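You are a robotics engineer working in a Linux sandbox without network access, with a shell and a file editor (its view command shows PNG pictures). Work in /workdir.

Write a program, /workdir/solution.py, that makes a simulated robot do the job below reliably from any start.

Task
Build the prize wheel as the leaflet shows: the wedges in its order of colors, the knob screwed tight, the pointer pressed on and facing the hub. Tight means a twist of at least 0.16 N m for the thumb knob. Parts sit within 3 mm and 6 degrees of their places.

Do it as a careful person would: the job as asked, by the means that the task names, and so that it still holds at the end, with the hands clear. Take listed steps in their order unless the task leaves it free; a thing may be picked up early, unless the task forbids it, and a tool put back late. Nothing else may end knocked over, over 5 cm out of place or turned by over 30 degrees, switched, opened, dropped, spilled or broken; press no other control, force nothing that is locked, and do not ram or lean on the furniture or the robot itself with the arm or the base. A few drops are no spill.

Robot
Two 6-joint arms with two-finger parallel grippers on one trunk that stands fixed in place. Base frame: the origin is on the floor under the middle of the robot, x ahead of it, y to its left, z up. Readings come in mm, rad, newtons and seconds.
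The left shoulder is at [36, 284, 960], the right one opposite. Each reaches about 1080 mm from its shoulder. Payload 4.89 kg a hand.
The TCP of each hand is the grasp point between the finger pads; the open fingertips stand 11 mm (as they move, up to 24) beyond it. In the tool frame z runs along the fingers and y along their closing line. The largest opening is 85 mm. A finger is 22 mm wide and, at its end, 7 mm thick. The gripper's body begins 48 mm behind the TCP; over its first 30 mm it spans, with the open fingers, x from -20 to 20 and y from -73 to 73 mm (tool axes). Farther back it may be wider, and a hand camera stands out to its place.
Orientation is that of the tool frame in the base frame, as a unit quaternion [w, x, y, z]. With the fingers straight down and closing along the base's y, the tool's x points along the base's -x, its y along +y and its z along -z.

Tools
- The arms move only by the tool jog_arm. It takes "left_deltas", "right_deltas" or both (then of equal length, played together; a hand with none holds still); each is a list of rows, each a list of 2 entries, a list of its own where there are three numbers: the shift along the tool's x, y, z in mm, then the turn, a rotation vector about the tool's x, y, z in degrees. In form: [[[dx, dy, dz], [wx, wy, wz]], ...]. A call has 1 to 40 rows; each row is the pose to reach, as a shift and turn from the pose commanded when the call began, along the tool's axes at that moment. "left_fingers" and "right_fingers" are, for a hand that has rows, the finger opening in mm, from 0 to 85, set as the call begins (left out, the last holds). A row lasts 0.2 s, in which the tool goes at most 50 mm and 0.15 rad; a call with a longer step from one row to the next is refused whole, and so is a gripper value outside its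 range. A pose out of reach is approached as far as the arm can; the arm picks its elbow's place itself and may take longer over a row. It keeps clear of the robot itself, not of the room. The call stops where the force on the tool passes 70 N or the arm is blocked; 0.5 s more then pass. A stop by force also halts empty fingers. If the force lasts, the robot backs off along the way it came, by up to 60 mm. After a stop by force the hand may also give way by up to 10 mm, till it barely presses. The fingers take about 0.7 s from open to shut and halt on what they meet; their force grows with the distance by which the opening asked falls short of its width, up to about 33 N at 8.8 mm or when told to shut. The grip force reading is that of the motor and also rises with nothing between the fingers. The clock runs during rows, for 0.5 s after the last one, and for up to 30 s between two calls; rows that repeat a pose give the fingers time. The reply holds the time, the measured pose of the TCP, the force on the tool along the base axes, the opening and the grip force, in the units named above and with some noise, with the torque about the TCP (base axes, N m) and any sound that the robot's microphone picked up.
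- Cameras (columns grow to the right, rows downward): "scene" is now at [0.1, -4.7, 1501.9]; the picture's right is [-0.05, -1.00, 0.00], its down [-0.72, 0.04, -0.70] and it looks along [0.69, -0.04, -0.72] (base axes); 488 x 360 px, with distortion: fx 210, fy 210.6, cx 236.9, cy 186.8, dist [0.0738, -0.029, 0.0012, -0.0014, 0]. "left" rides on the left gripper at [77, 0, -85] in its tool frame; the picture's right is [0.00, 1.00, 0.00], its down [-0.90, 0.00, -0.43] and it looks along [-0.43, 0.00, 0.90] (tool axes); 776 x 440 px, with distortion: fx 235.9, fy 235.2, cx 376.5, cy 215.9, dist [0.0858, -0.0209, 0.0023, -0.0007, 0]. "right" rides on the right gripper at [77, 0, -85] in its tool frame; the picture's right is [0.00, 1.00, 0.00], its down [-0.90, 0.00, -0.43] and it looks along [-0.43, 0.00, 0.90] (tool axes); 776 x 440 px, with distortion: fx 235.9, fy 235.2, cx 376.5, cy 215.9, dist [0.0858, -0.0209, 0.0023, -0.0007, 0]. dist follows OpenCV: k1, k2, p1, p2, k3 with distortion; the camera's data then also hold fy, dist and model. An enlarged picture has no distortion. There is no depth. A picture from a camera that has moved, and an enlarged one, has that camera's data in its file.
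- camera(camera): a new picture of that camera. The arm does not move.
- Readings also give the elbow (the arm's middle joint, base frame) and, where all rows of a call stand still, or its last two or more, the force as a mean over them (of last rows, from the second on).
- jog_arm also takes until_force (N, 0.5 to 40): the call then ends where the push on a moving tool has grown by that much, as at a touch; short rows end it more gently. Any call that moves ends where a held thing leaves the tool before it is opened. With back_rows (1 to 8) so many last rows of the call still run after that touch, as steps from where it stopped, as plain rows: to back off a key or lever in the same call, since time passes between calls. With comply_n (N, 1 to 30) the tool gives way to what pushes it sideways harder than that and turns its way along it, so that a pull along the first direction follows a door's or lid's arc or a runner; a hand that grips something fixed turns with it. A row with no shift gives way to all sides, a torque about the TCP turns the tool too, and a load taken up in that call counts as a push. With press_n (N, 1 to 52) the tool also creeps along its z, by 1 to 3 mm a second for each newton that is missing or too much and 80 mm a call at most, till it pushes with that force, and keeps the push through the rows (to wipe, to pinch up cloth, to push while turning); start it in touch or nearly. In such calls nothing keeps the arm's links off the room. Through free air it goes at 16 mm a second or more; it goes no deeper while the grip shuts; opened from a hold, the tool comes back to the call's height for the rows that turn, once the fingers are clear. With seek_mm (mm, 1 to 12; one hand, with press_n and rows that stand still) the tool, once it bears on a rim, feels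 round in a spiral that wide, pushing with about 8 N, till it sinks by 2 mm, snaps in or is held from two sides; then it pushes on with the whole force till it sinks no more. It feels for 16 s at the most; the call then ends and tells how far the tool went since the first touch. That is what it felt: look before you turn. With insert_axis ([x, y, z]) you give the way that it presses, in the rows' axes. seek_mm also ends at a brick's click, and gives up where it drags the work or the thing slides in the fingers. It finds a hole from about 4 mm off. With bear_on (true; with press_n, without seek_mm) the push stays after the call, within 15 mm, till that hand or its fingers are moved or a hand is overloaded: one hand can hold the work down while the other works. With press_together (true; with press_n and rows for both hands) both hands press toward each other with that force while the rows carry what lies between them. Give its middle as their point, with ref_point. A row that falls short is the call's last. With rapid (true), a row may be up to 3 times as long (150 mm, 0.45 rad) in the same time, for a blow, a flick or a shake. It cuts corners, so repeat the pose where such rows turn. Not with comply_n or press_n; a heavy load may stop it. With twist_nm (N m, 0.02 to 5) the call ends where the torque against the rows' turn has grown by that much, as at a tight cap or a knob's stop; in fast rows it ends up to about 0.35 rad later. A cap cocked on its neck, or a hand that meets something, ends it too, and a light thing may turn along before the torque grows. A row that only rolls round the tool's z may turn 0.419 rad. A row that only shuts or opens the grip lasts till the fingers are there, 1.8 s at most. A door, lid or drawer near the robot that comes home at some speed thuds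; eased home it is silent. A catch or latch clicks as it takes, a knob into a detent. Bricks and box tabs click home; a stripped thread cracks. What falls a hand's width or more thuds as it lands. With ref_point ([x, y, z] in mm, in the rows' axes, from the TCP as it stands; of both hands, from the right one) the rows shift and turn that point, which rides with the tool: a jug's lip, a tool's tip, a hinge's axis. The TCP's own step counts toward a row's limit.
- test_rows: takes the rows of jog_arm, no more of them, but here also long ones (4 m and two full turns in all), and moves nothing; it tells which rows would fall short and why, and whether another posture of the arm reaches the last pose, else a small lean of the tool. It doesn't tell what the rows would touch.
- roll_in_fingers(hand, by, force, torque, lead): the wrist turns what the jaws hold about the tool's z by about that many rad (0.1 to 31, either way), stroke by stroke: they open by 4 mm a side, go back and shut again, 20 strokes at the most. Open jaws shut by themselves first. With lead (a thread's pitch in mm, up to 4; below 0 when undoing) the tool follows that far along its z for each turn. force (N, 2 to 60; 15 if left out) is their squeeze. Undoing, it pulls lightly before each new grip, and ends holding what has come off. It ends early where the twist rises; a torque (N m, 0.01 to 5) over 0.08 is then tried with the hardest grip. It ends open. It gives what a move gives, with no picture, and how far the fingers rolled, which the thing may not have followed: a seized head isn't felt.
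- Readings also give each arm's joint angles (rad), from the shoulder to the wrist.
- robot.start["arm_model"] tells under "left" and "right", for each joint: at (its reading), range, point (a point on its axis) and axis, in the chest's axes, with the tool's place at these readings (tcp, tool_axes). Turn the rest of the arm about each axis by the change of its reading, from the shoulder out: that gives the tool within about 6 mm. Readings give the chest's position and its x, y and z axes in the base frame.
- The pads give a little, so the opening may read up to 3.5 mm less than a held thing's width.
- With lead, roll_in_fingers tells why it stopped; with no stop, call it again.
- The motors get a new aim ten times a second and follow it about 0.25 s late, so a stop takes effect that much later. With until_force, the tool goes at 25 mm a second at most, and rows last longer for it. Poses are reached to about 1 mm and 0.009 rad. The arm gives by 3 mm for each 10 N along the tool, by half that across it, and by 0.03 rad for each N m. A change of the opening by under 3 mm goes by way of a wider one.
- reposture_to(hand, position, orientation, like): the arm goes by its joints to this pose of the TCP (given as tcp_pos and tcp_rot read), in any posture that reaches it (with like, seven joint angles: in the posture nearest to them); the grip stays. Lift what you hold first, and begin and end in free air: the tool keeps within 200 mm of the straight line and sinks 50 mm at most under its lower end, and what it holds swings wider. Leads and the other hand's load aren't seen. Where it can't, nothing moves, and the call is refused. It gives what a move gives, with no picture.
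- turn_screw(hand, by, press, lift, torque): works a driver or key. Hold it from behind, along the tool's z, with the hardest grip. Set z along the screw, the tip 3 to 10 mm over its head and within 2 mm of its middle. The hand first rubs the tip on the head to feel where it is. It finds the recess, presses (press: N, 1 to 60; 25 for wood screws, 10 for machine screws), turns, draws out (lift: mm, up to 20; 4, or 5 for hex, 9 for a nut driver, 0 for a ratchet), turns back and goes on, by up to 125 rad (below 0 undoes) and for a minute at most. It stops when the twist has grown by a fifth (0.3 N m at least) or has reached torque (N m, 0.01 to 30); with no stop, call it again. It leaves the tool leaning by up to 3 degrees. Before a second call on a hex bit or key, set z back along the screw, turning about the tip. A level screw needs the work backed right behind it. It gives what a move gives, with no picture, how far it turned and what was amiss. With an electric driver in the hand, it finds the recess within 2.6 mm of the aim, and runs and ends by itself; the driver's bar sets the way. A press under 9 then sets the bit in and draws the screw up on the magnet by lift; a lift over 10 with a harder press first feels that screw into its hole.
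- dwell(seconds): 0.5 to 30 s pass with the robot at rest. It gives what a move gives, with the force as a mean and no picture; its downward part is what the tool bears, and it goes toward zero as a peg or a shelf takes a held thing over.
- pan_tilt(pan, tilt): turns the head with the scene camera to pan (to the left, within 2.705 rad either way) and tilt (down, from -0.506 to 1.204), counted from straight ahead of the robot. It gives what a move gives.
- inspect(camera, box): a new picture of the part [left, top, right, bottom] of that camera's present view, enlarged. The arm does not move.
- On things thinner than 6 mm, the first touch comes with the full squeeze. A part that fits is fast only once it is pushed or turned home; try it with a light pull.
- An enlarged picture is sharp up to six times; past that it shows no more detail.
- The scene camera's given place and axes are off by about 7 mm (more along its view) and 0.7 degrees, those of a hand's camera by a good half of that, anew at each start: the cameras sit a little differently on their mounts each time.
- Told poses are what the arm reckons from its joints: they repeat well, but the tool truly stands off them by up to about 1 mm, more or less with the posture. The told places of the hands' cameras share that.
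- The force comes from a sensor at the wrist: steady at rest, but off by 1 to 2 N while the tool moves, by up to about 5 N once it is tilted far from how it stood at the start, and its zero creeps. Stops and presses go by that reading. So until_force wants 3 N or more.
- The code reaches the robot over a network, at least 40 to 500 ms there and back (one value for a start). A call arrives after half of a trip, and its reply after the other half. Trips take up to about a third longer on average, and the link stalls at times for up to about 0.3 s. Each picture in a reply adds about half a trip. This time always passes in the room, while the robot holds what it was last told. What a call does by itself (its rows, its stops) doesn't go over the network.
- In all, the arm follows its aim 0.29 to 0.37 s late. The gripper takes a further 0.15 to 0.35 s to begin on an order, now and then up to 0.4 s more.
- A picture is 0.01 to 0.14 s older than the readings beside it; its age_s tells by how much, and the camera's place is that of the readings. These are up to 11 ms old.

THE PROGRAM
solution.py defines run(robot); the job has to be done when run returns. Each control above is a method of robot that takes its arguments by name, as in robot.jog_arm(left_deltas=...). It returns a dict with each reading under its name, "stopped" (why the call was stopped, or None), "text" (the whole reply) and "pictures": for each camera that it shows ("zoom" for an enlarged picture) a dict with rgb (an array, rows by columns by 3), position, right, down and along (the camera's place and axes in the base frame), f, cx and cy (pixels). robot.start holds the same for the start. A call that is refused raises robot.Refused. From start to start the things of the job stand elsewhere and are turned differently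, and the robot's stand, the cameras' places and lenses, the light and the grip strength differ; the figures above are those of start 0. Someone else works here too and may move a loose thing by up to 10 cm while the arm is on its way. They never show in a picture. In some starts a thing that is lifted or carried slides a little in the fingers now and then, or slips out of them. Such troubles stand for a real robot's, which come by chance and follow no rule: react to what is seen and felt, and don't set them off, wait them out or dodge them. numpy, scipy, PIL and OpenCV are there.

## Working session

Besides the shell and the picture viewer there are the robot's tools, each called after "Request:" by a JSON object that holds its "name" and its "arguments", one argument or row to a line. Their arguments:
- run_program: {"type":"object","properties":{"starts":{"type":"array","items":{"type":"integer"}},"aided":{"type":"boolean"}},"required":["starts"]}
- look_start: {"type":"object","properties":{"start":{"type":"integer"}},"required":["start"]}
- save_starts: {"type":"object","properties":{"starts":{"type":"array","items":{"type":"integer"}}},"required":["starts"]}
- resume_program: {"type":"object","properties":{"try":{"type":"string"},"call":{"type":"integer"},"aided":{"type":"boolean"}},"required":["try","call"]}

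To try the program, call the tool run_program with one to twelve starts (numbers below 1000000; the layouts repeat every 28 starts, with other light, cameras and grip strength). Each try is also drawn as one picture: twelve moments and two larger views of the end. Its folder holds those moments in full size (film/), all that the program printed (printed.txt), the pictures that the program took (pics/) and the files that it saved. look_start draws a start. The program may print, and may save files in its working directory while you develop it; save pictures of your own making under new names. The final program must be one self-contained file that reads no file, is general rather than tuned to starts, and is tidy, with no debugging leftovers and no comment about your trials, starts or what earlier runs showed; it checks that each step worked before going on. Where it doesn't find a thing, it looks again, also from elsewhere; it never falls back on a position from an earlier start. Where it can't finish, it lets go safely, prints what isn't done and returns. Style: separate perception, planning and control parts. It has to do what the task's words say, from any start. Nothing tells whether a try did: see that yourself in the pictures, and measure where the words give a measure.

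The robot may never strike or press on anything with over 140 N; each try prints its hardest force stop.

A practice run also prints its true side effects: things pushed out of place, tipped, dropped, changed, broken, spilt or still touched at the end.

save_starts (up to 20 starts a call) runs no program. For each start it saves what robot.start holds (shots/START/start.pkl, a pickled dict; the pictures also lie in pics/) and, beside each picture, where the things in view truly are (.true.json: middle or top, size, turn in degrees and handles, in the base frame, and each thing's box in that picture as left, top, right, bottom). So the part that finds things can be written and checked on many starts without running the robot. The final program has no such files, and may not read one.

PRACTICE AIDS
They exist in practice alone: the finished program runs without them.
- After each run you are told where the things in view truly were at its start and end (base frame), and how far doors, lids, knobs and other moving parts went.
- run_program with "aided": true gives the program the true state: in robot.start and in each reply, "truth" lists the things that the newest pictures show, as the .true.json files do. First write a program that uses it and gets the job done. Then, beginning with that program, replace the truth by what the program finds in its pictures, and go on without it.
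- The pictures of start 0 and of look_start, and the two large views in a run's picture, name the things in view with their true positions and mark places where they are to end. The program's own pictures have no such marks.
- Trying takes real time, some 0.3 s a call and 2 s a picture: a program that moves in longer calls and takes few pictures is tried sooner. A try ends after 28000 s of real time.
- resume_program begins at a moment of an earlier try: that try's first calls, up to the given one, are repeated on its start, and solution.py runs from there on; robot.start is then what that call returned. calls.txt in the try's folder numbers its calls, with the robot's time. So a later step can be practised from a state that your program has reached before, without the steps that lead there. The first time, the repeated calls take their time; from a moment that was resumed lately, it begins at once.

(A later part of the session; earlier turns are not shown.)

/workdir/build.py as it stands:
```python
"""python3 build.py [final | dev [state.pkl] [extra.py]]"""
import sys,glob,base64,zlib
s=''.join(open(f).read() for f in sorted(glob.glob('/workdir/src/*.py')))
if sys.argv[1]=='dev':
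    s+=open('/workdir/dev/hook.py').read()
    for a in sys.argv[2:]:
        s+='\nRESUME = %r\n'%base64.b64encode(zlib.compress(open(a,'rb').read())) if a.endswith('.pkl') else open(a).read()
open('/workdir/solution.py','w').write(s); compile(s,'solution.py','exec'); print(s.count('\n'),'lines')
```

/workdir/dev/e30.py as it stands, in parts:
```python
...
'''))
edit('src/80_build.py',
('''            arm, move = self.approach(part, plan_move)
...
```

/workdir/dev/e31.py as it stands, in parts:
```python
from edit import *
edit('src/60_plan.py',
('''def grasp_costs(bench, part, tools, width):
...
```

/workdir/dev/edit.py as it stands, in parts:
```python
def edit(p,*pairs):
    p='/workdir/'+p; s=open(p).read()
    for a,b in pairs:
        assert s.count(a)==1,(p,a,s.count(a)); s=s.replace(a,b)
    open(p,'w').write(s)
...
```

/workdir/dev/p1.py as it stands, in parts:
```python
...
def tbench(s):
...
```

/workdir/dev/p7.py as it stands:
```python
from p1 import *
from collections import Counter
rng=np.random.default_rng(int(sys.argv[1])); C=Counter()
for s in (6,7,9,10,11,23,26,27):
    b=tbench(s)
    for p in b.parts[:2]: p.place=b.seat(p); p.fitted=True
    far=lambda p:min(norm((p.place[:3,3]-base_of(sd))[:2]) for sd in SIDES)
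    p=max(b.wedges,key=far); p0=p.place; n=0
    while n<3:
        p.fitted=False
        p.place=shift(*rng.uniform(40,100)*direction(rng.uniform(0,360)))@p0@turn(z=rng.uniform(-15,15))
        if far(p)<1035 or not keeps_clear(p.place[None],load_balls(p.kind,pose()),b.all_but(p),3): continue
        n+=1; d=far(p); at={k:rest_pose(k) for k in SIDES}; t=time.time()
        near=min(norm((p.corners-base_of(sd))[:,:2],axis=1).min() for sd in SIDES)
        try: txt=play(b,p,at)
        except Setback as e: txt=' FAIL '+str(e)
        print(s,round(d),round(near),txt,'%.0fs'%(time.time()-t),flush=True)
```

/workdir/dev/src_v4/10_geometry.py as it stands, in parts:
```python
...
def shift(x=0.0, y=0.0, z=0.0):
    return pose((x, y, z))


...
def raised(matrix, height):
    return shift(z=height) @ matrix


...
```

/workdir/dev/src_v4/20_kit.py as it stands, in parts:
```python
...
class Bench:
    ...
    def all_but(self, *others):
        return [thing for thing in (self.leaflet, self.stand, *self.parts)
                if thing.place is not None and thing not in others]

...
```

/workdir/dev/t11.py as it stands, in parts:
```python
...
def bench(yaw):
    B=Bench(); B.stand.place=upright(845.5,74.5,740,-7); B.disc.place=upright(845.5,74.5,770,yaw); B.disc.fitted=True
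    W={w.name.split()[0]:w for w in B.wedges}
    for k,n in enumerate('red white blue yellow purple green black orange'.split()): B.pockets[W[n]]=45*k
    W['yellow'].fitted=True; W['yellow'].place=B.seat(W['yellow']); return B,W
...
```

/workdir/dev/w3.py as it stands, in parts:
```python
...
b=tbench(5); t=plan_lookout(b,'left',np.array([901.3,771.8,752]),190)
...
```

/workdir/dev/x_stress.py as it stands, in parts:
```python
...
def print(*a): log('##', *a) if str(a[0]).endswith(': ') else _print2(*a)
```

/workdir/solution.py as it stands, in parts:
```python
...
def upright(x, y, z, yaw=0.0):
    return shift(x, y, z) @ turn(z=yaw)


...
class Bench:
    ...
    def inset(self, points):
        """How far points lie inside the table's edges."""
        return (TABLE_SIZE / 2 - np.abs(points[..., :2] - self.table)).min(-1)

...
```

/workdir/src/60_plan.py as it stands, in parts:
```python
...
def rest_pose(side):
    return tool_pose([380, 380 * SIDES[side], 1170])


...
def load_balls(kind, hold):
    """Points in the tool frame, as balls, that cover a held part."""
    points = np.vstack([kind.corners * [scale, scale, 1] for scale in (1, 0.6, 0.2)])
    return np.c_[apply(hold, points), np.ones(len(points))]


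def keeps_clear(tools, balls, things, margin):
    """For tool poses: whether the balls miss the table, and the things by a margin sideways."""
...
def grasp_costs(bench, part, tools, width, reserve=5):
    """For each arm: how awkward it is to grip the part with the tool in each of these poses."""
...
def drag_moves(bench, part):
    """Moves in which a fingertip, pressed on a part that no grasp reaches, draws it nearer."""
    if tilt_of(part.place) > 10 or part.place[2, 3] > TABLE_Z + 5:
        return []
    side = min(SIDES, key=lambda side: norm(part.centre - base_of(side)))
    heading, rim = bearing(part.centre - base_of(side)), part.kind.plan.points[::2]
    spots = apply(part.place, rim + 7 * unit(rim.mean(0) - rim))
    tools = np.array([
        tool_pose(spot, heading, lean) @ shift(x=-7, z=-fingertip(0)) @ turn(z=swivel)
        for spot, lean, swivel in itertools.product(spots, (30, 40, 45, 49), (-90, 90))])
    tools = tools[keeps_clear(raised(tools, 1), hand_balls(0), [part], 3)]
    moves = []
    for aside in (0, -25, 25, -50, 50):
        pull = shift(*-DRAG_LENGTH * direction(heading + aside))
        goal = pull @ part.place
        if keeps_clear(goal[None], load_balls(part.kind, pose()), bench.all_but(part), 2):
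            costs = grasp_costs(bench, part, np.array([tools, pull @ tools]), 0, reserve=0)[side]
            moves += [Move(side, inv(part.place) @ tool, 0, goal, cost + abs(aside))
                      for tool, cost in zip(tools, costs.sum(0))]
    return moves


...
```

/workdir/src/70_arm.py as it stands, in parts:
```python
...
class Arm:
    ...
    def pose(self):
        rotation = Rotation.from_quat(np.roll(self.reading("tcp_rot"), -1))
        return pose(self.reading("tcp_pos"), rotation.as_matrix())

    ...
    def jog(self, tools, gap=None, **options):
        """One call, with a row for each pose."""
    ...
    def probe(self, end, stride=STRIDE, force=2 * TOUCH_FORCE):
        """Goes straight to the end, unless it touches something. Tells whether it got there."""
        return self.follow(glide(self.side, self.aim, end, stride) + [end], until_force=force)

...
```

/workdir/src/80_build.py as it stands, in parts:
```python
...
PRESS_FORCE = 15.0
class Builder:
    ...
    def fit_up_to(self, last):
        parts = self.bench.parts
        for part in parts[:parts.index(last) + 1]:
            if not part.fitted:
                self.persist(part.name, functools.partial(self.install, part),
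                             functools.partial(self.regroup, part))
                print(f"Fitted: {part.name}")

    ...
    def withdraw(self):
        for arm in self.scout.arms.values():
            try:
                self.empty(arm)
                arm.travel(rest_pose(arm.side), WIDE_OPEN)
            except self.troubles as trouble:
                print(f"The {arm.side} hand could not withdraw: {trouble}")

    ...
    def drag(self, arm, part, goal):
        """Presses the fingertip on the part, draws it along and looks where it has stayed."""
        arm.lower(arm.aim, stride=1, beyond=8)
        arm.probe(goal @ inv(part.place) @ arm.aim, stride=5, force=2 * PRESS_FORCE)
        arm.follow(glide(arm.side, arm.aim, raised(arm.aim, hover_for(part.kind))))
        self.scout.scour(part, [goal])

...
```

```bash
cd /workdir && grep -h "^Leaflet" runs/02[2-5]*/printed.txt | sort | uniq -c; cd dev && sed -i 's/p0=p.place; n=0/p0=p.place; n=0\n    for q in b.parts[2:b.parts.index(p)]: q.place=b.seat(q); q.fitted=True/; s/for s in (6,7,9,10,11,23,26,27)/for s in (11,11)/' p7.py && for i in 0 1; do python3 p7.py $i > /tmp/p7_$i.txt & done; wait; cat /tmp/p7_[01].txt | sort -k2 -n; cd /workdir && python3 build.py dev
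```

```text
     24 Leaflet, clockwise: yellow wedge, blue wedge, white wedge, red wedge, orange wedge, black wedge, green wedge, purple wedge
11 1040 1020  R35 L25 4s
11 1044 1022  R40 L25 3s
11 1048 1033  R40 L25 4s
11 1050 1024  R40 L25 3s
11 1050 1035  R40 L25 3s
11 1056 1033  R45 L25 3s
11 1061 1037  R45 L25 3s
11 1064 1037  R50 L25 3s
11 1064 1047  R45 L25 3s
11 1072 1051  R40 R25 L25 7s
11 1079 1064  R45 R30 L25 7s
11 1105 1082  FAIL no grasp gets it to its seat 3s
2246 lines
```

Request:
{"name": "run_program", "arguments": {
  "starts": [2855],
  "aided": true
}}

```text
start 2855: the program ran to its end; ended at 712 s after 397 calls; force stops 0; side effects: none; picture: runs/028_start2855/film.png
truly, at the start (base frame, mm): wheel stand middle [865.0, 72.0, 778.0], turned -7.0 degrees; glide collar middle [748.0, 564.0, 745.0], turned -155.0 degrees; ribbed disc middle [981.0, 445.0, 754.0], turned 171.0 degrees; red wedge middle [883.0, -241.0, 753.0], turned 17.0 degrees; white wedge middle [768.0, -136.0, 753.0], turned 143.0 degrees; blue wedge middle [1078.0, -315.0, 753.0], turned 75.0 degrees; yellow wedge middle [799.0, -357.0, 753.0], turned -82.0 degrees; purple wedge middle [874.0, -123.0, 753.0], turned 2.0 degrees; green wedge middle [1020.0, -191.0, 753.0], turned -98.0 degrees; black wedge middle [749.0, -249.0, 753.0], turned -11.0 degrees; orange wedge middle [919.0, -413.0, 753.0], turned 6.0 degrees; hub cover middle [756.0, 334.0, 749.0], turned 4.0 degrees; thumb knob middle [794.0, 441.0, 753.0], turned 32.0 degrees; arrow pointer middle [948.0, 276.0, 766.0], turned -160.0 degrees
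truly, at the end (base frame, mm): wheel stand middle [866.0, 72.0, 778.0], turned -7.0 degrees; glide collar middle [846.0, 75.0, 765.0], turned 175.0 degrees; ribbed disc middle [846.0, 74.0, 784.0], turned 121.0 degrees; red wedge middle [903.0, 60.0, 789.0], turned -14.0 degrees; white wedge middle [896.0, 105.0, 789.0], turned 31.0 degrees; blue wedge middle [860.0, 130.0, 789.0], turned 76.0 degrees; yellow wedge middle [816.0, 124.0, 789.0], turned 120.0 degrees; purple wedge middle [790.0, 89.0, 789.0], turned 165.0 degrees; green wedge middle [796.0, 45.0, 789.0], turned -149.0 degrees; black wedge middle [831.0, 18.0, 789.0], turned -105.0 degrees; orange wedge middle [875.0, 23.0, 789.0], turned -60.0 degrees; hub cover middle [845.0, 75.0, 794.0], turned -27.0 degrees; thumb knob middle [846.0, 75.0, 818.0], turned -7.0 degrees; arrow pointer middle [952.0, 61.0, 786.0], turned -7.0 degrees
351 The knob took a twist of 0.60 N m
397 The prize wheel is complete.
calls 397 cpu 81 wall 1045
```

```bash
cd /workdir && grep -n -E "STATE|## Fitted" runs/028_start2855/log.txt | head -10; S=$(ls runs/028_start2855/state*.pkl | sed -n 4p); echo $S; python3 build.py dev $S; cat lg.sh
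```

```text
90:STATE 44
117:STATE 64
118:## Fitted: collar
139:STATE 79
140:## Fitted: disc
166:STATE 99
167:## Fitted: yellow wedge
191:STATE 117
192:## Fitted: blue wedge
218:STATE 137
runs/028_start2855/state099.pkl
2248 lines
#!/bin/bash
# lg.sh run from to [grep]
awk -v a=$2 -v b=$3 '/^ *[0-9]+ /{n=$1} n>=a && n<=b' runs/$1/log.txt | grep -v "^    [a-z]\|^STATE" | sed 's/ (left hand)//; s/ (right hand)//; s/ Mz [-0-9.]* / /; s/ j6 [-0-9]* / /; s/ [0-9.]*s$//' | tr -s ' ' | grep -E "${4:-.}" | cut -c1-${W:-190}
```

Request:
{"name": "resume_program", "arguments": {
  "try": "025_start2855",
  "call": 108,
  "aided": true
}}

```text
start 2855: the program ran to its end; ended at 1124 s after 459 calls; force stops 0; side effects: none; picture: runs/029_start2855/film.png
truly, at the start (base frame, mm): wheel stand middle [865.0, 72.0, 778.0], turned -7.0 degrees; glide collar middle [748.0, 564.0, 745.0], turned -155.0 degrees; ribbed disc middle [981.0, 445.0, 754.0], turned 171.0 degrees; red wedge middle [883.0, -241.0, 753.0], turned 17.0 degrees; white wedge middle [768.0, -136.0, 753.0], turned 143.0 degrees; blue wedge middle [1078.0, -315.0, 753.0], turned 75.0 degrees; yellow wedge middle [799.0, -357.0, 753.0], turned -82.0 degrees; purple wedge middle [874.0, -123.0, 753.0], turned 2.0 degrees; green wedge middle [1020.0, -191.0, 753.0], turned -98.0 degrees; black wedge middle [749.0, -249.0, 753.0], turned -11.0 degrees; orange wedge middle [919.0, -413.0, 753.0], turned 6.0 degrees; hub cover middle [756.0, 334.0, 749.0], turned 4.0 degrees; thumb knob middle [794.0, 441.0, 753.0], turned 32.0 degrees; arrow pointer middle [948.0, 276.0, 766.0], turned -160.0 degrees
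truly, at the end (base frame, mm): wheel stand middle [866.0, 72.0, 778.0], turned -7.0 degrees; ribbed disc middle [846.0, 75.0, 784.0], turned 175.0 degrees; red wedge middle [904.0, 69.0, 789.0], turned -5.0 degrees; white wedge middle [891.0, 112.0, 789.0], turned 39.0 degrees; blue wedge middle [852.0, 133.0, 789.0], turned 85.0 degrees; yellow wedge middle [810.0, 119.0, 789.0], turned 130.0 degrees; purple wedge middle [788.0, 81.0, 789.0], turned 174.0 degrees; green wedge middle [800.0, 38.0, 789.0], turned -141.0 degrees; black wedge middle [841.0, 16.0, 789.0], turned -95.0 degrees; orange wedge middle [883.0, 30.0, 789.0], turned -51.0 degrees; hub cover middle [846.0, 74.0, 794.0], turned -3.0 degrees; thumb knob middle [846.0, 75.0, 818.0], turned -7.0 degrees; arrow pointer middle [952.0, 61.0, 786.0], turned -7.0 degrees
106 Trouble with the blue wedge: the blue wedge is not where it was
120 Trouble with the blue wedge: no grasp gets it to its seat
187 Trouble with the blue wedge: no grasp gets it to its seat
199 Trouble with the blue wedge: no grasp gets it to its seat
223 Trouble with the blue wedge: no grasp gets it to its seat
510 The knob took a twist of 0.63 N m
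558 The prize wheel is complete.
calls 558 cpu 146 wall 1069
```

```bash
cd /workdir && ./lg.sh 029_start2855 112 160; echo ......; ./lg.sh 029_start2855 160 255 "sight|plan|##"
```

```text
 112 263s l n18 fingers=85.0 [844.4 74.3 891.2] F [-0.1 0.6 0. ] g 85.3 0.1 
113 group stand [846.6 73.6 740. ] y-7.3 t0.1 sup 0.72 moved [ 1.8 -1.3] -0.1 err [ 1.5 -0.6 -0. -0. -0.1 -0.3] tilt 0
114 group disc [847.1 73.7 770.2] y-6.8 t0.0 sup 0.79 moved [0.5 0.1] 0.6 err [ 1.2 -1.1 0.2 -0. -0. 0.2] tilt 0
 115 268s l n18 [ 380.2 381.1 1169.8] F [0.3 0. 0.3] g 85.3 0.0 
 116 273s r n20 fingers=85.0 [1049.3 -336.1 914.4] F [-0.1 0.4 -0.6] g 84.8 0.1 
 117 274s r n3 until=10.0 [1052.3 -337. 917.8] F [ 0.3 0.3 -0.3] g 84.8 0.1 
118 sight blue wedge [1157.9 -305.8 739.8] y63.4 t0.1 sup 0.91 col 0.02 mis -0.75 moved [ 1.2 -0.4 -0.2 0. -0.1 0.4] free [-0.3 0. -0.5] 0.93 err [ 1.2 0.4 -0.2 0. -0.1 -0.6] tilt 0
 119 277s r n7 [1095.8 -332.6 814.7] F [ 0.5 0.7 -0.5] g 84.8 0.1 
120 sight blue wedge [1157.2 -305.8 739.6] y63.4 t0.1 sup 0.87 col 0.03 mis -0.70 moved [-0.3 0.6 -0.3 -0. -0.1 0. ] free [-0.2 -0. -0.3] 0.88 err [ 0.9 1. -0.4 -0. -0.1 -0.6] tilt 0
## Trouble with the blue wedge: no grasp gets it to its seat
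 121 290s r n23 [ 380.3 -378.5 1170.6] F [0.6 0.6 1.4] g 84.8 0.1 
survey 13.8s missing []
 125 309s l n18 [847.1 73.6 889.2] F [-0.7 0.1 0.5] g 85.3 0.0 
126 group stand [846.6 73.4 740.1] y-7.3 t0.1 sup 0.72 moved [-0.5 -0.3] -0.0 err [ 1.6 -0.8 0.1 -0.1 -0.1 -0.3] tilt 0
127 group disc [847. 73.4 770.3] y-6.8 t0.1 sup 0.78 moved [ 0.4 -0. ] -0.0 err [ 1.2 -1.4 0.3 -0. -0.1 0.2] tilt 0
 128 314s l n18 [ 380.1 380.7 1169.8] F [-0.1 -0.2 0.2] g 85.3 0.0 
 129 318s r n20 [1050.9 -336.3 916.8] F [ 0.3 0.3 -0.1] g 84.8 0.1 
130 sight blue wedge [1158.1 -306.5 740.1] y63.4 t0.0 sup 0.88 col 0.02 mis -0.71 moved [ 0.6 -0.9 0.1 -0. -0. 0.3] free [ 0.2 -0.1 -0.3] 0.87 err [ 0.6 -0.1 0.1 -0. -0. -0.6] tilt 0
 131 321s r n7 [1096.1 -332.9 814.7] F [ 0.1 0.5 -0.4] g 84.8 0.0 
132 sight blue wedge [1157.1 -306.3 739.7] y63.5 t0.1 sup 0.90 col 0.03 mis -0.73 moved [-0.3 0.9 -0.4 0. -0.1 0.1] free [-0.1 -0.1 -0.2] 0.91 err [ 0.3 0.8 -0.3 -0. -0.1 -0.5] tilt 0
plan blue wedge right lean 0 head -149 cost 52 [1087.4 -312.2 739.7] y63.5 t0.1
 133 326s r n8 fingers=0.0 [1116.5 -349.2 810.3] F [ 0.3 0.4 -1. ] g 0.0 30.0 
134 sight blue wedge [1157.5 -306.2 739.6] y63.4 t0.1 sup 0.88 col 0.03 mis -0.76 moved [ 0.3 -0.3 -0.1 0.1 0. -0.1] free [-0.1 0.2 -0.1] 0.89 err [ 0.6 0.5 -0.4 0.1 -0.1 -0.6] tilt 0
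 135 327s r n3 until=10.0 [1116.7 -348.9 792.3] F [ 0.2 0.3 -0.3] g 0.0 30.9 
 136 329s r n6 until=5.0 [1117.3 -349. 769.4] F [ 0.1 0.3 -1. ] g 0.0 30.8 
 left -0.1
 137 331s r n9 until=5.0 [1117.5 -349. 768.3] F [-0.2 0.6 0.3] g 0.0 30.3 row 7: TOUCH
 left -1.2
 138 335s r n17 until=30.0 [1046.6 -355.2 768.3] F [ 0.1 0.8 -1.3] g 0.0 30.5 
 139 337s r n3 [1047.5 -355.3 809.5] F [ 0.1 0.5 -0.9] g 0.0 30.8 
 140 339s r n9 fingers=85.0 [1011.4 -339.2 931.3] F [-0.2 -0.1 -0.2] g 85.3 0.1 
141 sight blue wedge [1151.9 -307.6 740.2] y63.2 t0.1 sup 0.88 col 0.03 mis -0.71 moved [ 32.9 -55.6 0.4 -0. 0.1 -0.3] free [ 0.5 -0.2 -0.4] 0.88 err [ 0.3 0.5 0.2 -0.1 -0. 0.2] tilt 0
 142 344s r n6 [1088.9 -333.8 814.7] F [ 0.3 0.4 -0.2] g 85.3 0.0 
143 sight blue wedge [1150.6 -307. 739.7] y63.2 t0.1 sup 0.90 col 0.03 mis -0.73 moved [ 0. 1.4 -0.5 0. -0.1 0. ] free [-0.1 -0.1 -0.2] 0.91 err [ 0.4 1.8 -0.3 -0. -0.1 0.2] tilt 0
plan blue wedge right lean 0 head -148 cost 50 [1080.9 -312.9 739.7] y63.2 t0.1
 144 349s r n8 fingers=0.0 [1109.7 -349.7 810.2] F [ 0.1 0.3 -0.6] g 0.0 28.5 
145 sight blue wedge [1151. -306.7 739.4] y63.2 t0.2 sup 0.88 col 0.02 mis -0.76 moved [ 0.4 -0.2 -0.3 0.1 0. -0.1] free [-0.2 0.2 -0.1] 0.89 err [ 0.8 1.7 -0.6 0.1 -0.1 0.2] tilt 0
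 146 351s r n3 until=10.0 [1109.8 -349.1 791.9] F [ 0.1 0.3 -0.6] g 0.0 29.0 
 147 353s r n6 until=5.0 [1110.5 -348.9 769.3] F [ 0.2 0.2 -0.5] g 0.0 29.7 
 left -0.0
 148 355s r n9 until=5.0 [1110.7 -348.9 768.4] F [ 0.3 0.4 -0.2] g 0.0 29.5 row 7: TOUCH
 left -0.9
 149 359s r n17 until=30.0 [1040.2 -356. 767.9] F [ 0.1 0.3 -0.8] g 0.0 29.8 
 150 360s r n3 [1040.1 -355.8 808.6] F [ 0.5 0.3 -1. ] g 0.0 29.2 
 151 363s r n9 fingers=85.0 [1004.8 -340.9 930.7] F [0.1 0.3 0. ] g 85.3 0.0 
152 sight blue wedge [1143.1 -308.7 740.1] y63.0 t0.1 sup 0.88 col 0.03 mis -0.71 moved [ 31.8 -53.7 0.4 -0.1 0.1 -0.2] free [ 0.4 -0.3 -0.2] 0.88 err [ 0.4 0.2 0.1 -0.1 -0. -0. ] tilt 0
 153 368s r n6 [1086.1 -334.3 818.8] F [0. 0.2 0.3] g 85.3 0.2 
154 sight blue wedge [1142. -308. 739.6] y63.0 t0.1 sup 0.90 col 0.02 mis -0.74 moved [ 0.1 1.4 -0.5 0.1 -0.1 -0. ] free [-0.1 -0. -0.2] 0.91 err [ 0.6 1.6 -0.4 0. -0.1 -0. ] tilt 0
plan blue wedge right lean 0 head -148 cost 46 [1072.2 -313.8 739.6] y63.0 t0.1
 155 372s r n8 fingers=0.0 [1103.2 -350.3 811.5] F [ 0. 0.5 -0.5] g 0.0 27.8 
156 sight blue wedge [1142.1 -307.9 739.4] y63.0 t0.1 sup 0.88 col 0.03 mis -0.75 moved [ 0.1 -0.1 -0.2 0.1 0.1 -0. ] free [-0. 0.3 -0.1] 0.89 err [ 0.7 1.5 -0.6 0.1 -0.1 -0. ] tilt 0
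 157 374s r n3 until=10.0 [1103.2 -350.2 793.4] F [-0.3 0.2 -0.4] g 0.0 28.0 
 158 376s r n6 until=5.0 [1102.9 -350.1 770.4] F [ 0.2 0.3 -0.3] g 0.0 27.7 
 left 0.1
 159 378s r n9 until=5.0 [1103.2 -350.2 769.1] F [0.2 0.5 0.4] g 0.0 28.3 row 7: TOUCH
 left -1.3
 160 382s r n17 until=30.0 [1033.3 -355.8 769.4] F [-0.2 0. -0.4] g 0.0 28.1 
......
163 sight blue wedge [1138.5 -309.8 740.1] y62.1 t0.1 sup 0.88 col 0.01 mis -0.72 moved [ 33.7 -57.2 0.4 -0.1 0.1 -0.9] free [ 0.4 -0.2 -0.3] 0.87 err [-0.4 -0.2 0.1 -0.1 -0. 0.1] tilt 0
165 sight blue wedge [1137.5 -309. 739.7] y62.1 t0.1 sup 0.90 col 0.03 mis -0.72 moved [ 0.2 1.3 -0.4 0.1 -0.1 0. ] free [-0. -0. -0.2] 0.90 err [-0.1 1.1 -0.3 0. -0.1 0.1] tilt 0
plan blue wedge right lean 0 head -147 cost 45 [1067.7 -314.8 739.7] y62.1 t0.1
167 sight blue wedge [1137.7 -309. 739.4] y62.2 t0.1 sup 0.88 col 0.03 mis -0.75 moved [ 0.1 -0.2 -0.3 0.1 0. 0.1] free [-0.1 0.2 -0. ] 0.90 err [-0. 0.9 -0.6 0.1 -0.1 0.2] tilt 0
174 sight blue wedge [1135.8 -310.6 740.1] y61.2 t0.1 sup 0.87 col 0.01 mis -0.71 moved [ 35.6 -58.2 0.3 -0.1 0.1 -0.9] free [ 0.4 -0.2 -0.4] 0.85 err [-0.1 0. 0.1 -0.1 -0. 0.2] tilt 0
176 sight blue wedge [1134.8 -309.5 739.8] y61.3 t0.1 sup 0.90 col 0.03 mis -0.73 moved [ 0.4 1.5 -0.4 0.1 -0.1 0. ] free [-0. -0. -0.2] 0.91 err [ 0.4 1.5 -0.2 0. -0.1 0.3] tilt 0
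plan blue wedge right lean 0 head -146 cost 44 [1065. -315.4 739.8] y61.3 t0.1
178 sight blue wedge [1134.9 -309.6 739.5] y61.3 t0.1 sup 0.88 col 0.03 mis -0.75 moved [-0. -0.2 -0.3 0.1 0. 0. ] free [-0.1 0.2 -0. ] 0.90 err [ 0.3 1.3 -0.5 0.1 -0.1 0.3] tilt 0
185 sight blue wedge [1133.7 -311.1 740. ] y59.8 t0.1 sup 0.85 col 0.03 mis -0.68 moved [ 36.8 -58.2 0.2 -0.1 0.1 -1.4] free [ 0.3 -0.2 -0.3] 0.85 err [-0.1 -0.6 0. -0.1 -0. -0.2] tilt 0
187 sight blue wedge [1132.4 -310.3 739.6] y60.2 t0.1 sup 0.90 col 0.03 mis -0.73 moved [-0. 1.6 -0.5 0.1 -0.1 0.3] free [-0.1 0. -0.2] 0.91 err [-0.1 1. -0.4 0. -0.1 0.2] tilt 0
## Trouble with the blue wedge: no grasp gets it to its seat
197 sight blue wedge [1132.3 -309.5 739.9] y60.1 t0.1 sup 0.92 col 0.02 mis -0.75 moved [ 1.3 0.4 -0.1 0. -0. 0. ] free [-0.4 0.5 -0.4] 0.92 err [ 0.6 1.4 -0.1 0. -0. 0.1] tilt 0
199 sight blue wedge [1132.7 -309.7 739.4] y60.1 t0.1 sup 0.90 col 0.02 mis -0.75 moved [ 0. -0.4 -0.5 0. 0.1 -0. ] free [-0.4 0.1 -0.1] 0.92 err [ 0.6 1. -0.6 0.1 0.1 0.1] tilt 0
## Trouble with the blue wedge: no grasp gets it to its seat
210 sight blue wedge [1133. -309.8 739.9] y60.0 t0.0 sup 0.92 col 0.03 mis -0.74 moved [ 1.4 -0.2 -0.1 0. -0. -0.1] free [-0.4 0.1 -0.5] 0.94 err [ 0.8 0.7 -0.1 0. -0. 0. ] tilt 0
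212 sight blue wedge [1132.1 -310.2 739.8] y60.0 t0.1 sup 0.89 col 0.03 mis -0.71 moved [-0.8 0.5 -0.1 -0.1 -0. 0. ] free [-0.1 -0.1 -0.2] 0.90 err [-0.1 1.3 -0.2 -0. -0.1 0. ] tilt 0
plan blue wedge right lean 0 head -145 cost 44 [1062.4 -316. 739.8] y60.0 t0.1
214 sight blue wedge [1132.6 -310.3 739.5] y60.2 t0.1 sup 0.88 col 0.03 mis -0.75 moved [ 0.2 -0.5 -0.3 0.2 0. 0.1] free [-0. 0.3 -0.1] 0.89 err [ 0.1 0.8 -0.5 0.1 -0.1 0.2] tilt 0
221 sight blue wedge [1125.4 -310.7 740. ] y59.3 t0.0 sup 0.91 col 0.03 mis -0.73 moved [ 36.1 -51.9 0.1 0. 0. -0.7] free [-0.1 0. -0.4] 0.92 err [ 1. 0.5 -0. -0. -0. -0.7] tilt 0
223 sight blue wedge [1124.4 -310.8 739.5] y59.4 t0.1 sup 0.87 col 0.03 mis -0.70 moved [-0.6 0.8 -0.5 0. -0.1 0.1] free [-0.3 0. -0.4] 0.89 err [ 0.4 1.3 -0.5 0. -0.1 -0.6] tilt 0
## Trouble with the blue wedge: no grasp gets it to its seat
235 sight blue wedge [1124.8 -311.4 739.9] y59.6 t0.0 sup 0.91 col 0.04 mis -0.72 moved [ 0.7 -0.8 -0.1 0. -0. -0.1] free [ 0.1 0.2 -0.4] 0.91 err [ 0.1 0.5 -0.1 0. -0. -0.4] tilt 0
237 sight blue wedge [1124.3 -311.1 739.8] y59.5 t0.1 sup 0.91 col 0.03 mis -0.74 moved [ 0.1 0.6 -0.2 0. -0.1 -0.1] free [ 0. 0.1 -0.2] 0.91 err [ 0.1 1.1 -0.2 0. -0.1 -0.5] tilt 0
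plan blue wedge right lean 0 head -145 cost 43 [1054.6 -316.9 739.8] y59.5 t0.1
239 sight blue wedge [1124.2 -311.1 739.4] y59.5 t0.2 sup 0.89 col 0.03 mis -0.75 moved [-0.1 0.1 -0.3 0.1 0. 0.1] free [-0. 0.3 -0.1] 0.89 err [ 0.1 1.2 -0.6 0.1 -0. -0.5] tilt 0
246 sight blue wedge [1118.6 -312.9 740. ] y58.9 t0.0 sup 0.92 col 0.02 mis -0.75 moved [ 35.9 -53.1 0.2 -0.1 0.1 -0.6] free [-0. -0.1 -0.2] 0.92 err [ 0. 0.1 0. -0. -0. -0.1] tilt 0
248 sight blue wedge [1117.6 -312.1 739.7] y58.9 t0.1 sup 0.91 col 0.03 mis -0.73 moved [ 0.2 1.3 -0.3 0.1 -0.1 -0. ] free [ 0. 0.1 -0.3] 0.91 err [ 0.3 1.4 -0.3 0.1 -0.1 -0.1] tilt 0
plan blue wedge right lean -45 head -225 cost 105 [830.4 255.4 740. ] y60.0 t0.0
250 sight blue wedge [1117.1 -311.8 740. ] y58.6 t0.1 sup 0.91 col 0.03 mis -0.78 moved [-0.1 0.6 0.3 -0. 0.2 -0.3] free [ 0.2 -0.3 0.9] 0.91 err [ 0.2 1.9 0. 0. 0.1 -0.4] tilt 0
```

```bash
cd /workdir/dev && cat > e32.py <<'EOF'
from edit import *
edit('src/60_plan.py',
('''        goal = pull @ part.place
        if keeps_clear(goal[None], load_balls(part.kind, pose()), bench.all_but(part), 2):
''','''        goal = pull @ part.place
        if keeps_clear(goal[None], load_balls(part.kind, shift(z=4)), bench.all_but(part), 2):
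'''))
edit('src/80_build.py',
('''        arm.probe(goal @ inv(part.place) @ arm.aim, stride=5, force=2 * PRESS_FORCE)
''','''        arm.jog([raised(arm.aim, -2.5)] * 2)
        arm.probe(goal @ inv(part.place) @ arm.aim, stride=5, force=2 * PRESS_FORCE)
'''))
EOF
python3 e32.py; cat > x_stop.py <<'EOF'

def extra(b):
    def build():
        b.fit_up_to(b.bench.wedges[1]); b.withdraw()
    b.build = build
EOF
cd /workdir && python3 build.py dev runs/028_start2855/state099.pkl dev/x_stop.py
```

```text
2254 lines
```

Request:
{"name": "resume_program", "arguments": {
  "try": "025_start2855",
  "call": 108,
  "aided": true
}}

```text
start 2855: the program ran to its end; ended at 342 s after 55 calls; force stops 0; side effects: none; picture: runs/030_start2855/film.png
truly, at the start (base frame, mm): wheel stand middle [865.0, 72.0, 778.0], turned -7.0 degrees; glide collar middle [748.0, 564.0, 745.0], turned -155.0 degrees; ribbed disc middle [981.0, 445.0, 754.0], turned 171.0 degrees; red wedge middle [883.0, -241.0, 753.0], turned 17.0 degrees; white wedge middle [768.0, -136.0, 753.0], turned 143.0 degrees; blue wedge middle [1078.0, -315.0, 753.0], turned 75.0 degrees; yellow wedge middle [799.0, -357.0, 753.0], turned -82.0 degrees; purple wedge middle [874.0, -123.0, 753.0], turned 2.0 degrees; green wedge middle [1020.0, -191.0, 753.0], turned -98.0 degrees; black wedge middle [749.0, -249.0, 753.0], turned -11.0 degrees; orange wedge middle [919.0, -413.0, 753.0], turned 6.0 degrees; hub cover middle [756.0, 334.0, 749.0], turned 4.0 degrees; thumb knob middle [794.0, 441.0, 753.0], turned 32.0 degrees; arrow pointer middle [948.0, 276.0, 766.0], turned -160.0 degrees
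truly, at the end (base frame, mm): wheel stand middle [865.0, 72.0, 778.0], turned -7.0 degrees; ribbed disc middle [846.0, 75.0, 784.0], turned 173.0 degrees; red wedge middle [883.0, -241.0, 753.0], turned 17.0 degrees; white wedge middle [768.0, -136.0, 753.0], turned 143.0 degrees; blue wedge middle [852.0, 132.0, 789.0], turned 83.0 degrees; yellow wedge middle [810.0, 120.0, 789.0], turned 128.0 degrees; purple wedge middle [874.0, -123.0, 753.0], turned 2.0 degrees; green wedge middle [1020.0, -191.0, 753.0], turned -98.0 degrees; black wedge middle [749.0, -249.0, 753.0], turned -11.0 degrees; orange wedge middle [919.0, -413.0, 753.0], turned 6.0 degrees; hub cover middle [756.0, 334.0, 749.0], turned 4.0 degrees; thumb knob middle [794.0, 441.0, 753.0], turned 32.0 degrees; arrow pointer middle [948.0, 276.0, 766.0], turned -160.0 degrees
106 Trouble with the blue wedge: the blue wedge is not where it was
calls 154 cpu 24 wall 122
```

```bash
cd /workdir && ./lg.sh 030_start2855 119 150
```

```text
 119 276s r n7 [1096.6 -333. 815.1] F [ 0.3 0.5 -0.7] g 84.8 0.0 
120 sight blue wedge [1157.2 -306. 739.5] y63.4 t0.1 sup 0.87 col 0.03 mis -0.70 moved [-0.5 0.4 -0.3 -0. -0.1 0. ] free [-0.2 -0. -0.3] 0.88 err [ 0.7 0.9 -0.5 -0. -0.1 -0.6] tilt 0
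plan blue wedge right lean 0 head -148 cost 52 [1087.4 -311.9 739.5] y63.4 t0.1
 121 283s r n15 fingers=0.0 [1117.6 -348.6 811.3] F [ 0.4 0.5 -0.5] g 0.0 27.6 
122 sight blue wedge [1157.4 -306.3 739.4] y63.4 t0.2 sup 0.88 col 0.03 mis -0.75 moved [-0.2 -0.3 -0.1 0.1 0.1 0. ] free [-0.1 0.2 -0.1] 0.89 err [ 0.5 0.6 -0.6 0.1 -0.1 -0.6] tilt 0
 123 285s r n3 until=10.0 [1117.6 -348.9 792.5] F [ 0.4 0.4 -0.7] g 0.0 27.6 
 124 287s r n6 until=5.0 [1117.5 -349.1 770.1] F [ 0.7 0.7 -1. ] g 0.0 27.3 
 left 0.8
 125 289s r n9 until=5.0 [1117.9 -348.7 768.1] F [0.7 0.7 0. ] g 0.0 27.4 row 7: TOUCH
 left -1.4
 126 290s r n2 [1117.8 -349.1 768.4] F [0.2 0.5 3.6] g 0.0 27.7 
 127 294s r n17 until=30.0 [1048.3 -354.9 768.1] F [0.4 1. 4.3] g 0.0 27.5 
 128 295s r n3 [1047.3 -354.7 807. ] F [ 0.3 0.6 -1.3] g 0.0 27.4 
 129 299s r n16 fingers=85.0 [1011.3 -339.1 930.6] F [ 0. 0.4 -0.3] g 85.3 0.1 
130 sight blue wedge [1086.5 -310. 739.8] y67.5 t0.0 sup 0.92 col 0.02 mis -0.76 moved [1.3 1.7 0.3 0. 0.1 4.1] free [-0.5 -0. -0.3] 0.94 err [ 1.3 0.2 -0.2 0. -0. -0.5] tilt 0
 131 301s r n7 [1043.6 -335.8 825.1] F [-0.1 0.6 0.2] g 85.3 0.0 
132 sight blue wedge [1086. -310.3 739.5] y67.5 t0.1 sup 0.87 col 0.02 mis -0.71 moved [-0.4 0.3 -0.3 -0. -0.1 -0. ] free [-0.2 -0. -0.3] 0.88 err [ 0.9 0.5 -0.5 0. -0.1 -0.5] tilt 0
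plan blue wedge right lean -40 head 90 cost 59 [857. 156.1 776.4] y83.2 t0.1
 133 309s r n23 fingers=28.0 [1076.9 -307.3 815.5] F [ 0.5 -0.1 -0.9] g 28.3 0.1 
 134 310s r n2 [1077.6 -307.3 815.8] F [ 0.1 0.5 -0.8] g 28.3 0.1 
135 sight blue wedge [1085.7 -310.1 739.9] y67.1 t0.1 sup 0.87 col 0.03 mis -0.73 moved [ 0.1 0.4 0.3 0. 0.1 -0.3] free [-0.3 0.6 0.6] 0.88 err [ 0.9 0.9 -0.1 0.1 -0. -0.9] tilt 0
 136 312s r n3 until=10.0 [1077.7 -306.1 798.8] F [ 0.3 0.1 -0.5] g 28.3 0.0 
 137 314s r n6 until=5.0 [1077.3 -306.1 775.7] F [ 0.3 0.2 -0.4] g 28.3 0.0 
 left 0.2
 138 315s r n1 fingers=0.0 [1077.3 -306.1 775.7] F [ 0.4 0.5 -0.3] g 12.0 38.0 
 139 317s r n3 until=10.0 [1077.5 -306.2 787.7] F [ 0.2 0.2 -1.3] g 12.0 37.5 
 140 324s r n31 [848.2 157.2 851.8] F [ 0.2 0.4 -0.6] g 12.0 37.9 
141 load [ 1.9 -0.1 0.1 0.5 -0.1 0.2] sup 0.89
142 group disc [844.1 76.2 770.5] y-6.9 t0.1 sup 0.84 moved [-3.1 2.5] -0.1 err [-2. 0.9 0.5 0. 0.1 0.1] tilt 0
 143 326s r n3 until=10.0 [844.4 157.8 825.4] F [ 0.1 0.4 -0.5] g 12.0 37.6 
144 load [-0. -0.1 0.1 0. 0.1 0.1] sup 0.91
145 group disc [844.4 76. 770.4] y-7.0 t0.2 sup 0.84 moved [ 0.3 -0.2] -0.1 err [-1.7 0.8 0.4 -0.1 0.2 -0. ] tilt 0
 146 328s r n3 until=10.0 [844.5 158. 822.3] F [ 0.1 0.1 -0.7] g 12.0 37.6 
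 147 330s r n6 until=5.0 [844.6 158.2 811.2] F [0.3 0.7 2.1] g 12.0 37.6 
 left -0.7
 148 331s r n1 fingers=28.0 [844.3 158. 809.7] F [ 0.5 0.3 -0.9] g 28.1 0.0 
 149 334s r n4 until=10.0 [844.4 158.3 850.6] F [ 0.3 0. -0.9] g 28.1 0.1 
150 sight blue wedge [854.3 157.8 776.1] y82.9 t0.1 sup 0.88 col 0.02 mis -0.76 moved [-0.7 0.1 0.5 -0.1 -0.1 -0.3] free [-0.2 0.1 0.5] 0.87 err [ 1.3 0.8 0.1 -0. 0.1 -0.1] tilt 0
```

```bash
cd /workdir/dev && cat > e33.py <<'EOF'
from edit import *
edit('src/60_plan.py',
('''        if keeps_clear(goal[None], load_balls(part.kind, shift(z=4)), bench.all_but(part), 2):
''','''        free = keeps_clear(goal[None], load_balls(part.kind, shift(z=4)), bench.all_but(part), 2)
        if free.all() and bench.inset(goal[:3, 3]) > part.kind.radius + 50:
'''))
EOF
python3 e33.py; cat > p9.py <<'EOF'
from p1 import *
b=tbench(27)
for p in [b.collar,b.disc,b.wedges[1],b.cover,b.knob,b.pointer]:
    p0=p.place; p.letdowns=[rest_pose('left')]*3
    for pl in (p0,upright(1125,-480,740,30),upright(1300,-480,740,30),upright(720,-480,740,30)):
        p.place=pl; t=time.time(); m=drag_moves(b,p)
        print(p.name,len(m),min([x.cost for x in m],default=None),'%.1fs'%(time.time()-t),end=' | ')
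    print(); p.place=p0
print(grasp_costs(b,p,np.zeros((2,0,4,4)),0,reserve=0))
EOF
python3 p9.py; cd /workdir; python3 build.py final; python3 dev/lint.py; cp solution.py dev/solution_031.py; diff dev/solution_025.py solution.py
```

```text
collar 0 None 0.0s | collar 864 44.78423568261553 0.2s | collar 864 inf 0.0s | collar 0 None 0.0s | 
disc 6890 32.4934387775618 1.9s | disc 0 None 0.1s | disc 0 None 0.1s | disc 0 None 0.1s | 
blue wedge 904 32.79984142549997 0.3s | blue wedge 528 60.29169019765506 0.2s | blue wedge 264 inf 0.0s | blue wedge 0 None 0.0s | 
hub cover 0 None 0.0s | hub cover 864 44.08120147456741 0.2s | hub cover 864 inf 0.0s | hub cover 0 None 0.0s | 
knob 0 None 0.0s | knob 0 None 0.0s | knob 0 None 0.0s | knob 0 None 0.0s | 
pointer 1160 32.68073501264819 0.3s | pointer 464 67.77038633367282 0.1s | pointer 464 inf 0.0s | pointer 0 None 0.0s | 
{'left': array([], shape=(2, 0), dtype=float64), 'right': array([], shape=(2, 0), dtype=float64)}
2155 lines
0 long lines of 2155
1184a1185
> DRAG_LENGTH = 70.0
1281c1282
<     return min(width + 16, WIDE_OPEN)
---
>     return min(width + 16, WIDE_OPEN) if width else 0
1315c1316
< def grasp_costs(bench, part, tools, width):
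---
> def grasp_costs(bench, part, tools, width, reserve=5):
1319c1320
<     able = {side: within_reach(bench, side, tools, 5) & within_reach(bench, side, lifted, 5)
---
>     able = {side: within_reach(bench, side, np.array([tools, lifted]), reserve).all(0)
1346c1347
<     """One arm carries a part to a goal in one grasp."""
---
>     """One arm carries a part to a goal in one grasp or, if the width is 0, drags it there."""
1399,1400c1400,1402
<     if not any(np.isfinite(move.cost) for move in moves):
<         moves = rescue_moves(bench, part)
---
>     for resort in (rescue_moves, drag_moves):
>         if not any(np.isfinite(move.cost) for move in moves):
>             moves = resort(bench, part)
1434a1437,1459
> def drag_moves(bench, part):
>     """Moves in which a fingertip, pressed on a part that no grasp reaches, draws it nearer."""
>     if tilt_of(part.place) > 10 or part.place[2, 3] > TABLE_Z + 5:
>         return []
>     side = min(SIDES, key=lambda side: norm(part.centre - base_of(side)))
>     heading, rim = bearing(part.centre - base_of(side)), part.kind.plan.points[::2]
>     spots = apply(part.place, rim + 7 * unit(rim.mean(0) - rim))
>     tools = np.array([
>         tool_pose(spot, heading, lean) @ shift(x=-7, z=-fingertip(0)) @ turn(z=swivel)
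>         for spot, lean, swivel in itertools.product(spots, (30, 40, 45, 49), (-90, 90))])
>     tools = tools[keeps_clear(raised(tools, 1), hand_balls(0), [part], 3)]
>     moves = []
>     for aside in (0, -25, 25, -50, 50):
>         pull = shift(*-DRAG_LENGTH * direction(heading + aside))
>         goal = pull @ part.place
>         free = keeps_clear(goal[None], load_balls(part.kind, shift(z=4)), bench.all_but(part), 2)
>         if free.all() and bench.inset(goal[:3, 3]) > part.kind.radius + 50:
>             costs = grasp_costs(bench, part, np.array([tools, pull @ tools]), 0, reserve=0)[side]
>             moves += [Move(side, inv(part.place) @ tool, 0, goal, cost + abs(aside))
>                       for tool, cost in zip(tools, costs.sum(0))]
>     return moves
> 
> 
1991a2017,2019
>             if not move.width:
>                 self.drag(arm, part, move.goal)
>                 continue
1999a2028,2035
> 
>     def drag(self, arm, part, goal):
>         """Presses the fingertip on the part, draws it along and looks where it has stayed."""
>         arm.lower(arm.aim, stride=1, beyond=8)
>         arm.jog([raised(arm.aim, -2.5)] * 2)
>         arm.probe(goal @ inv(part.place) @ arm.aim, stride=5, force=2 * PRESS_FORCE)
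>         arm.follow(glide(arm.side, arm.aim, raised(arm.aim, hover_for(part.kind))))
>         self.scout.scour(part, [goal])
```

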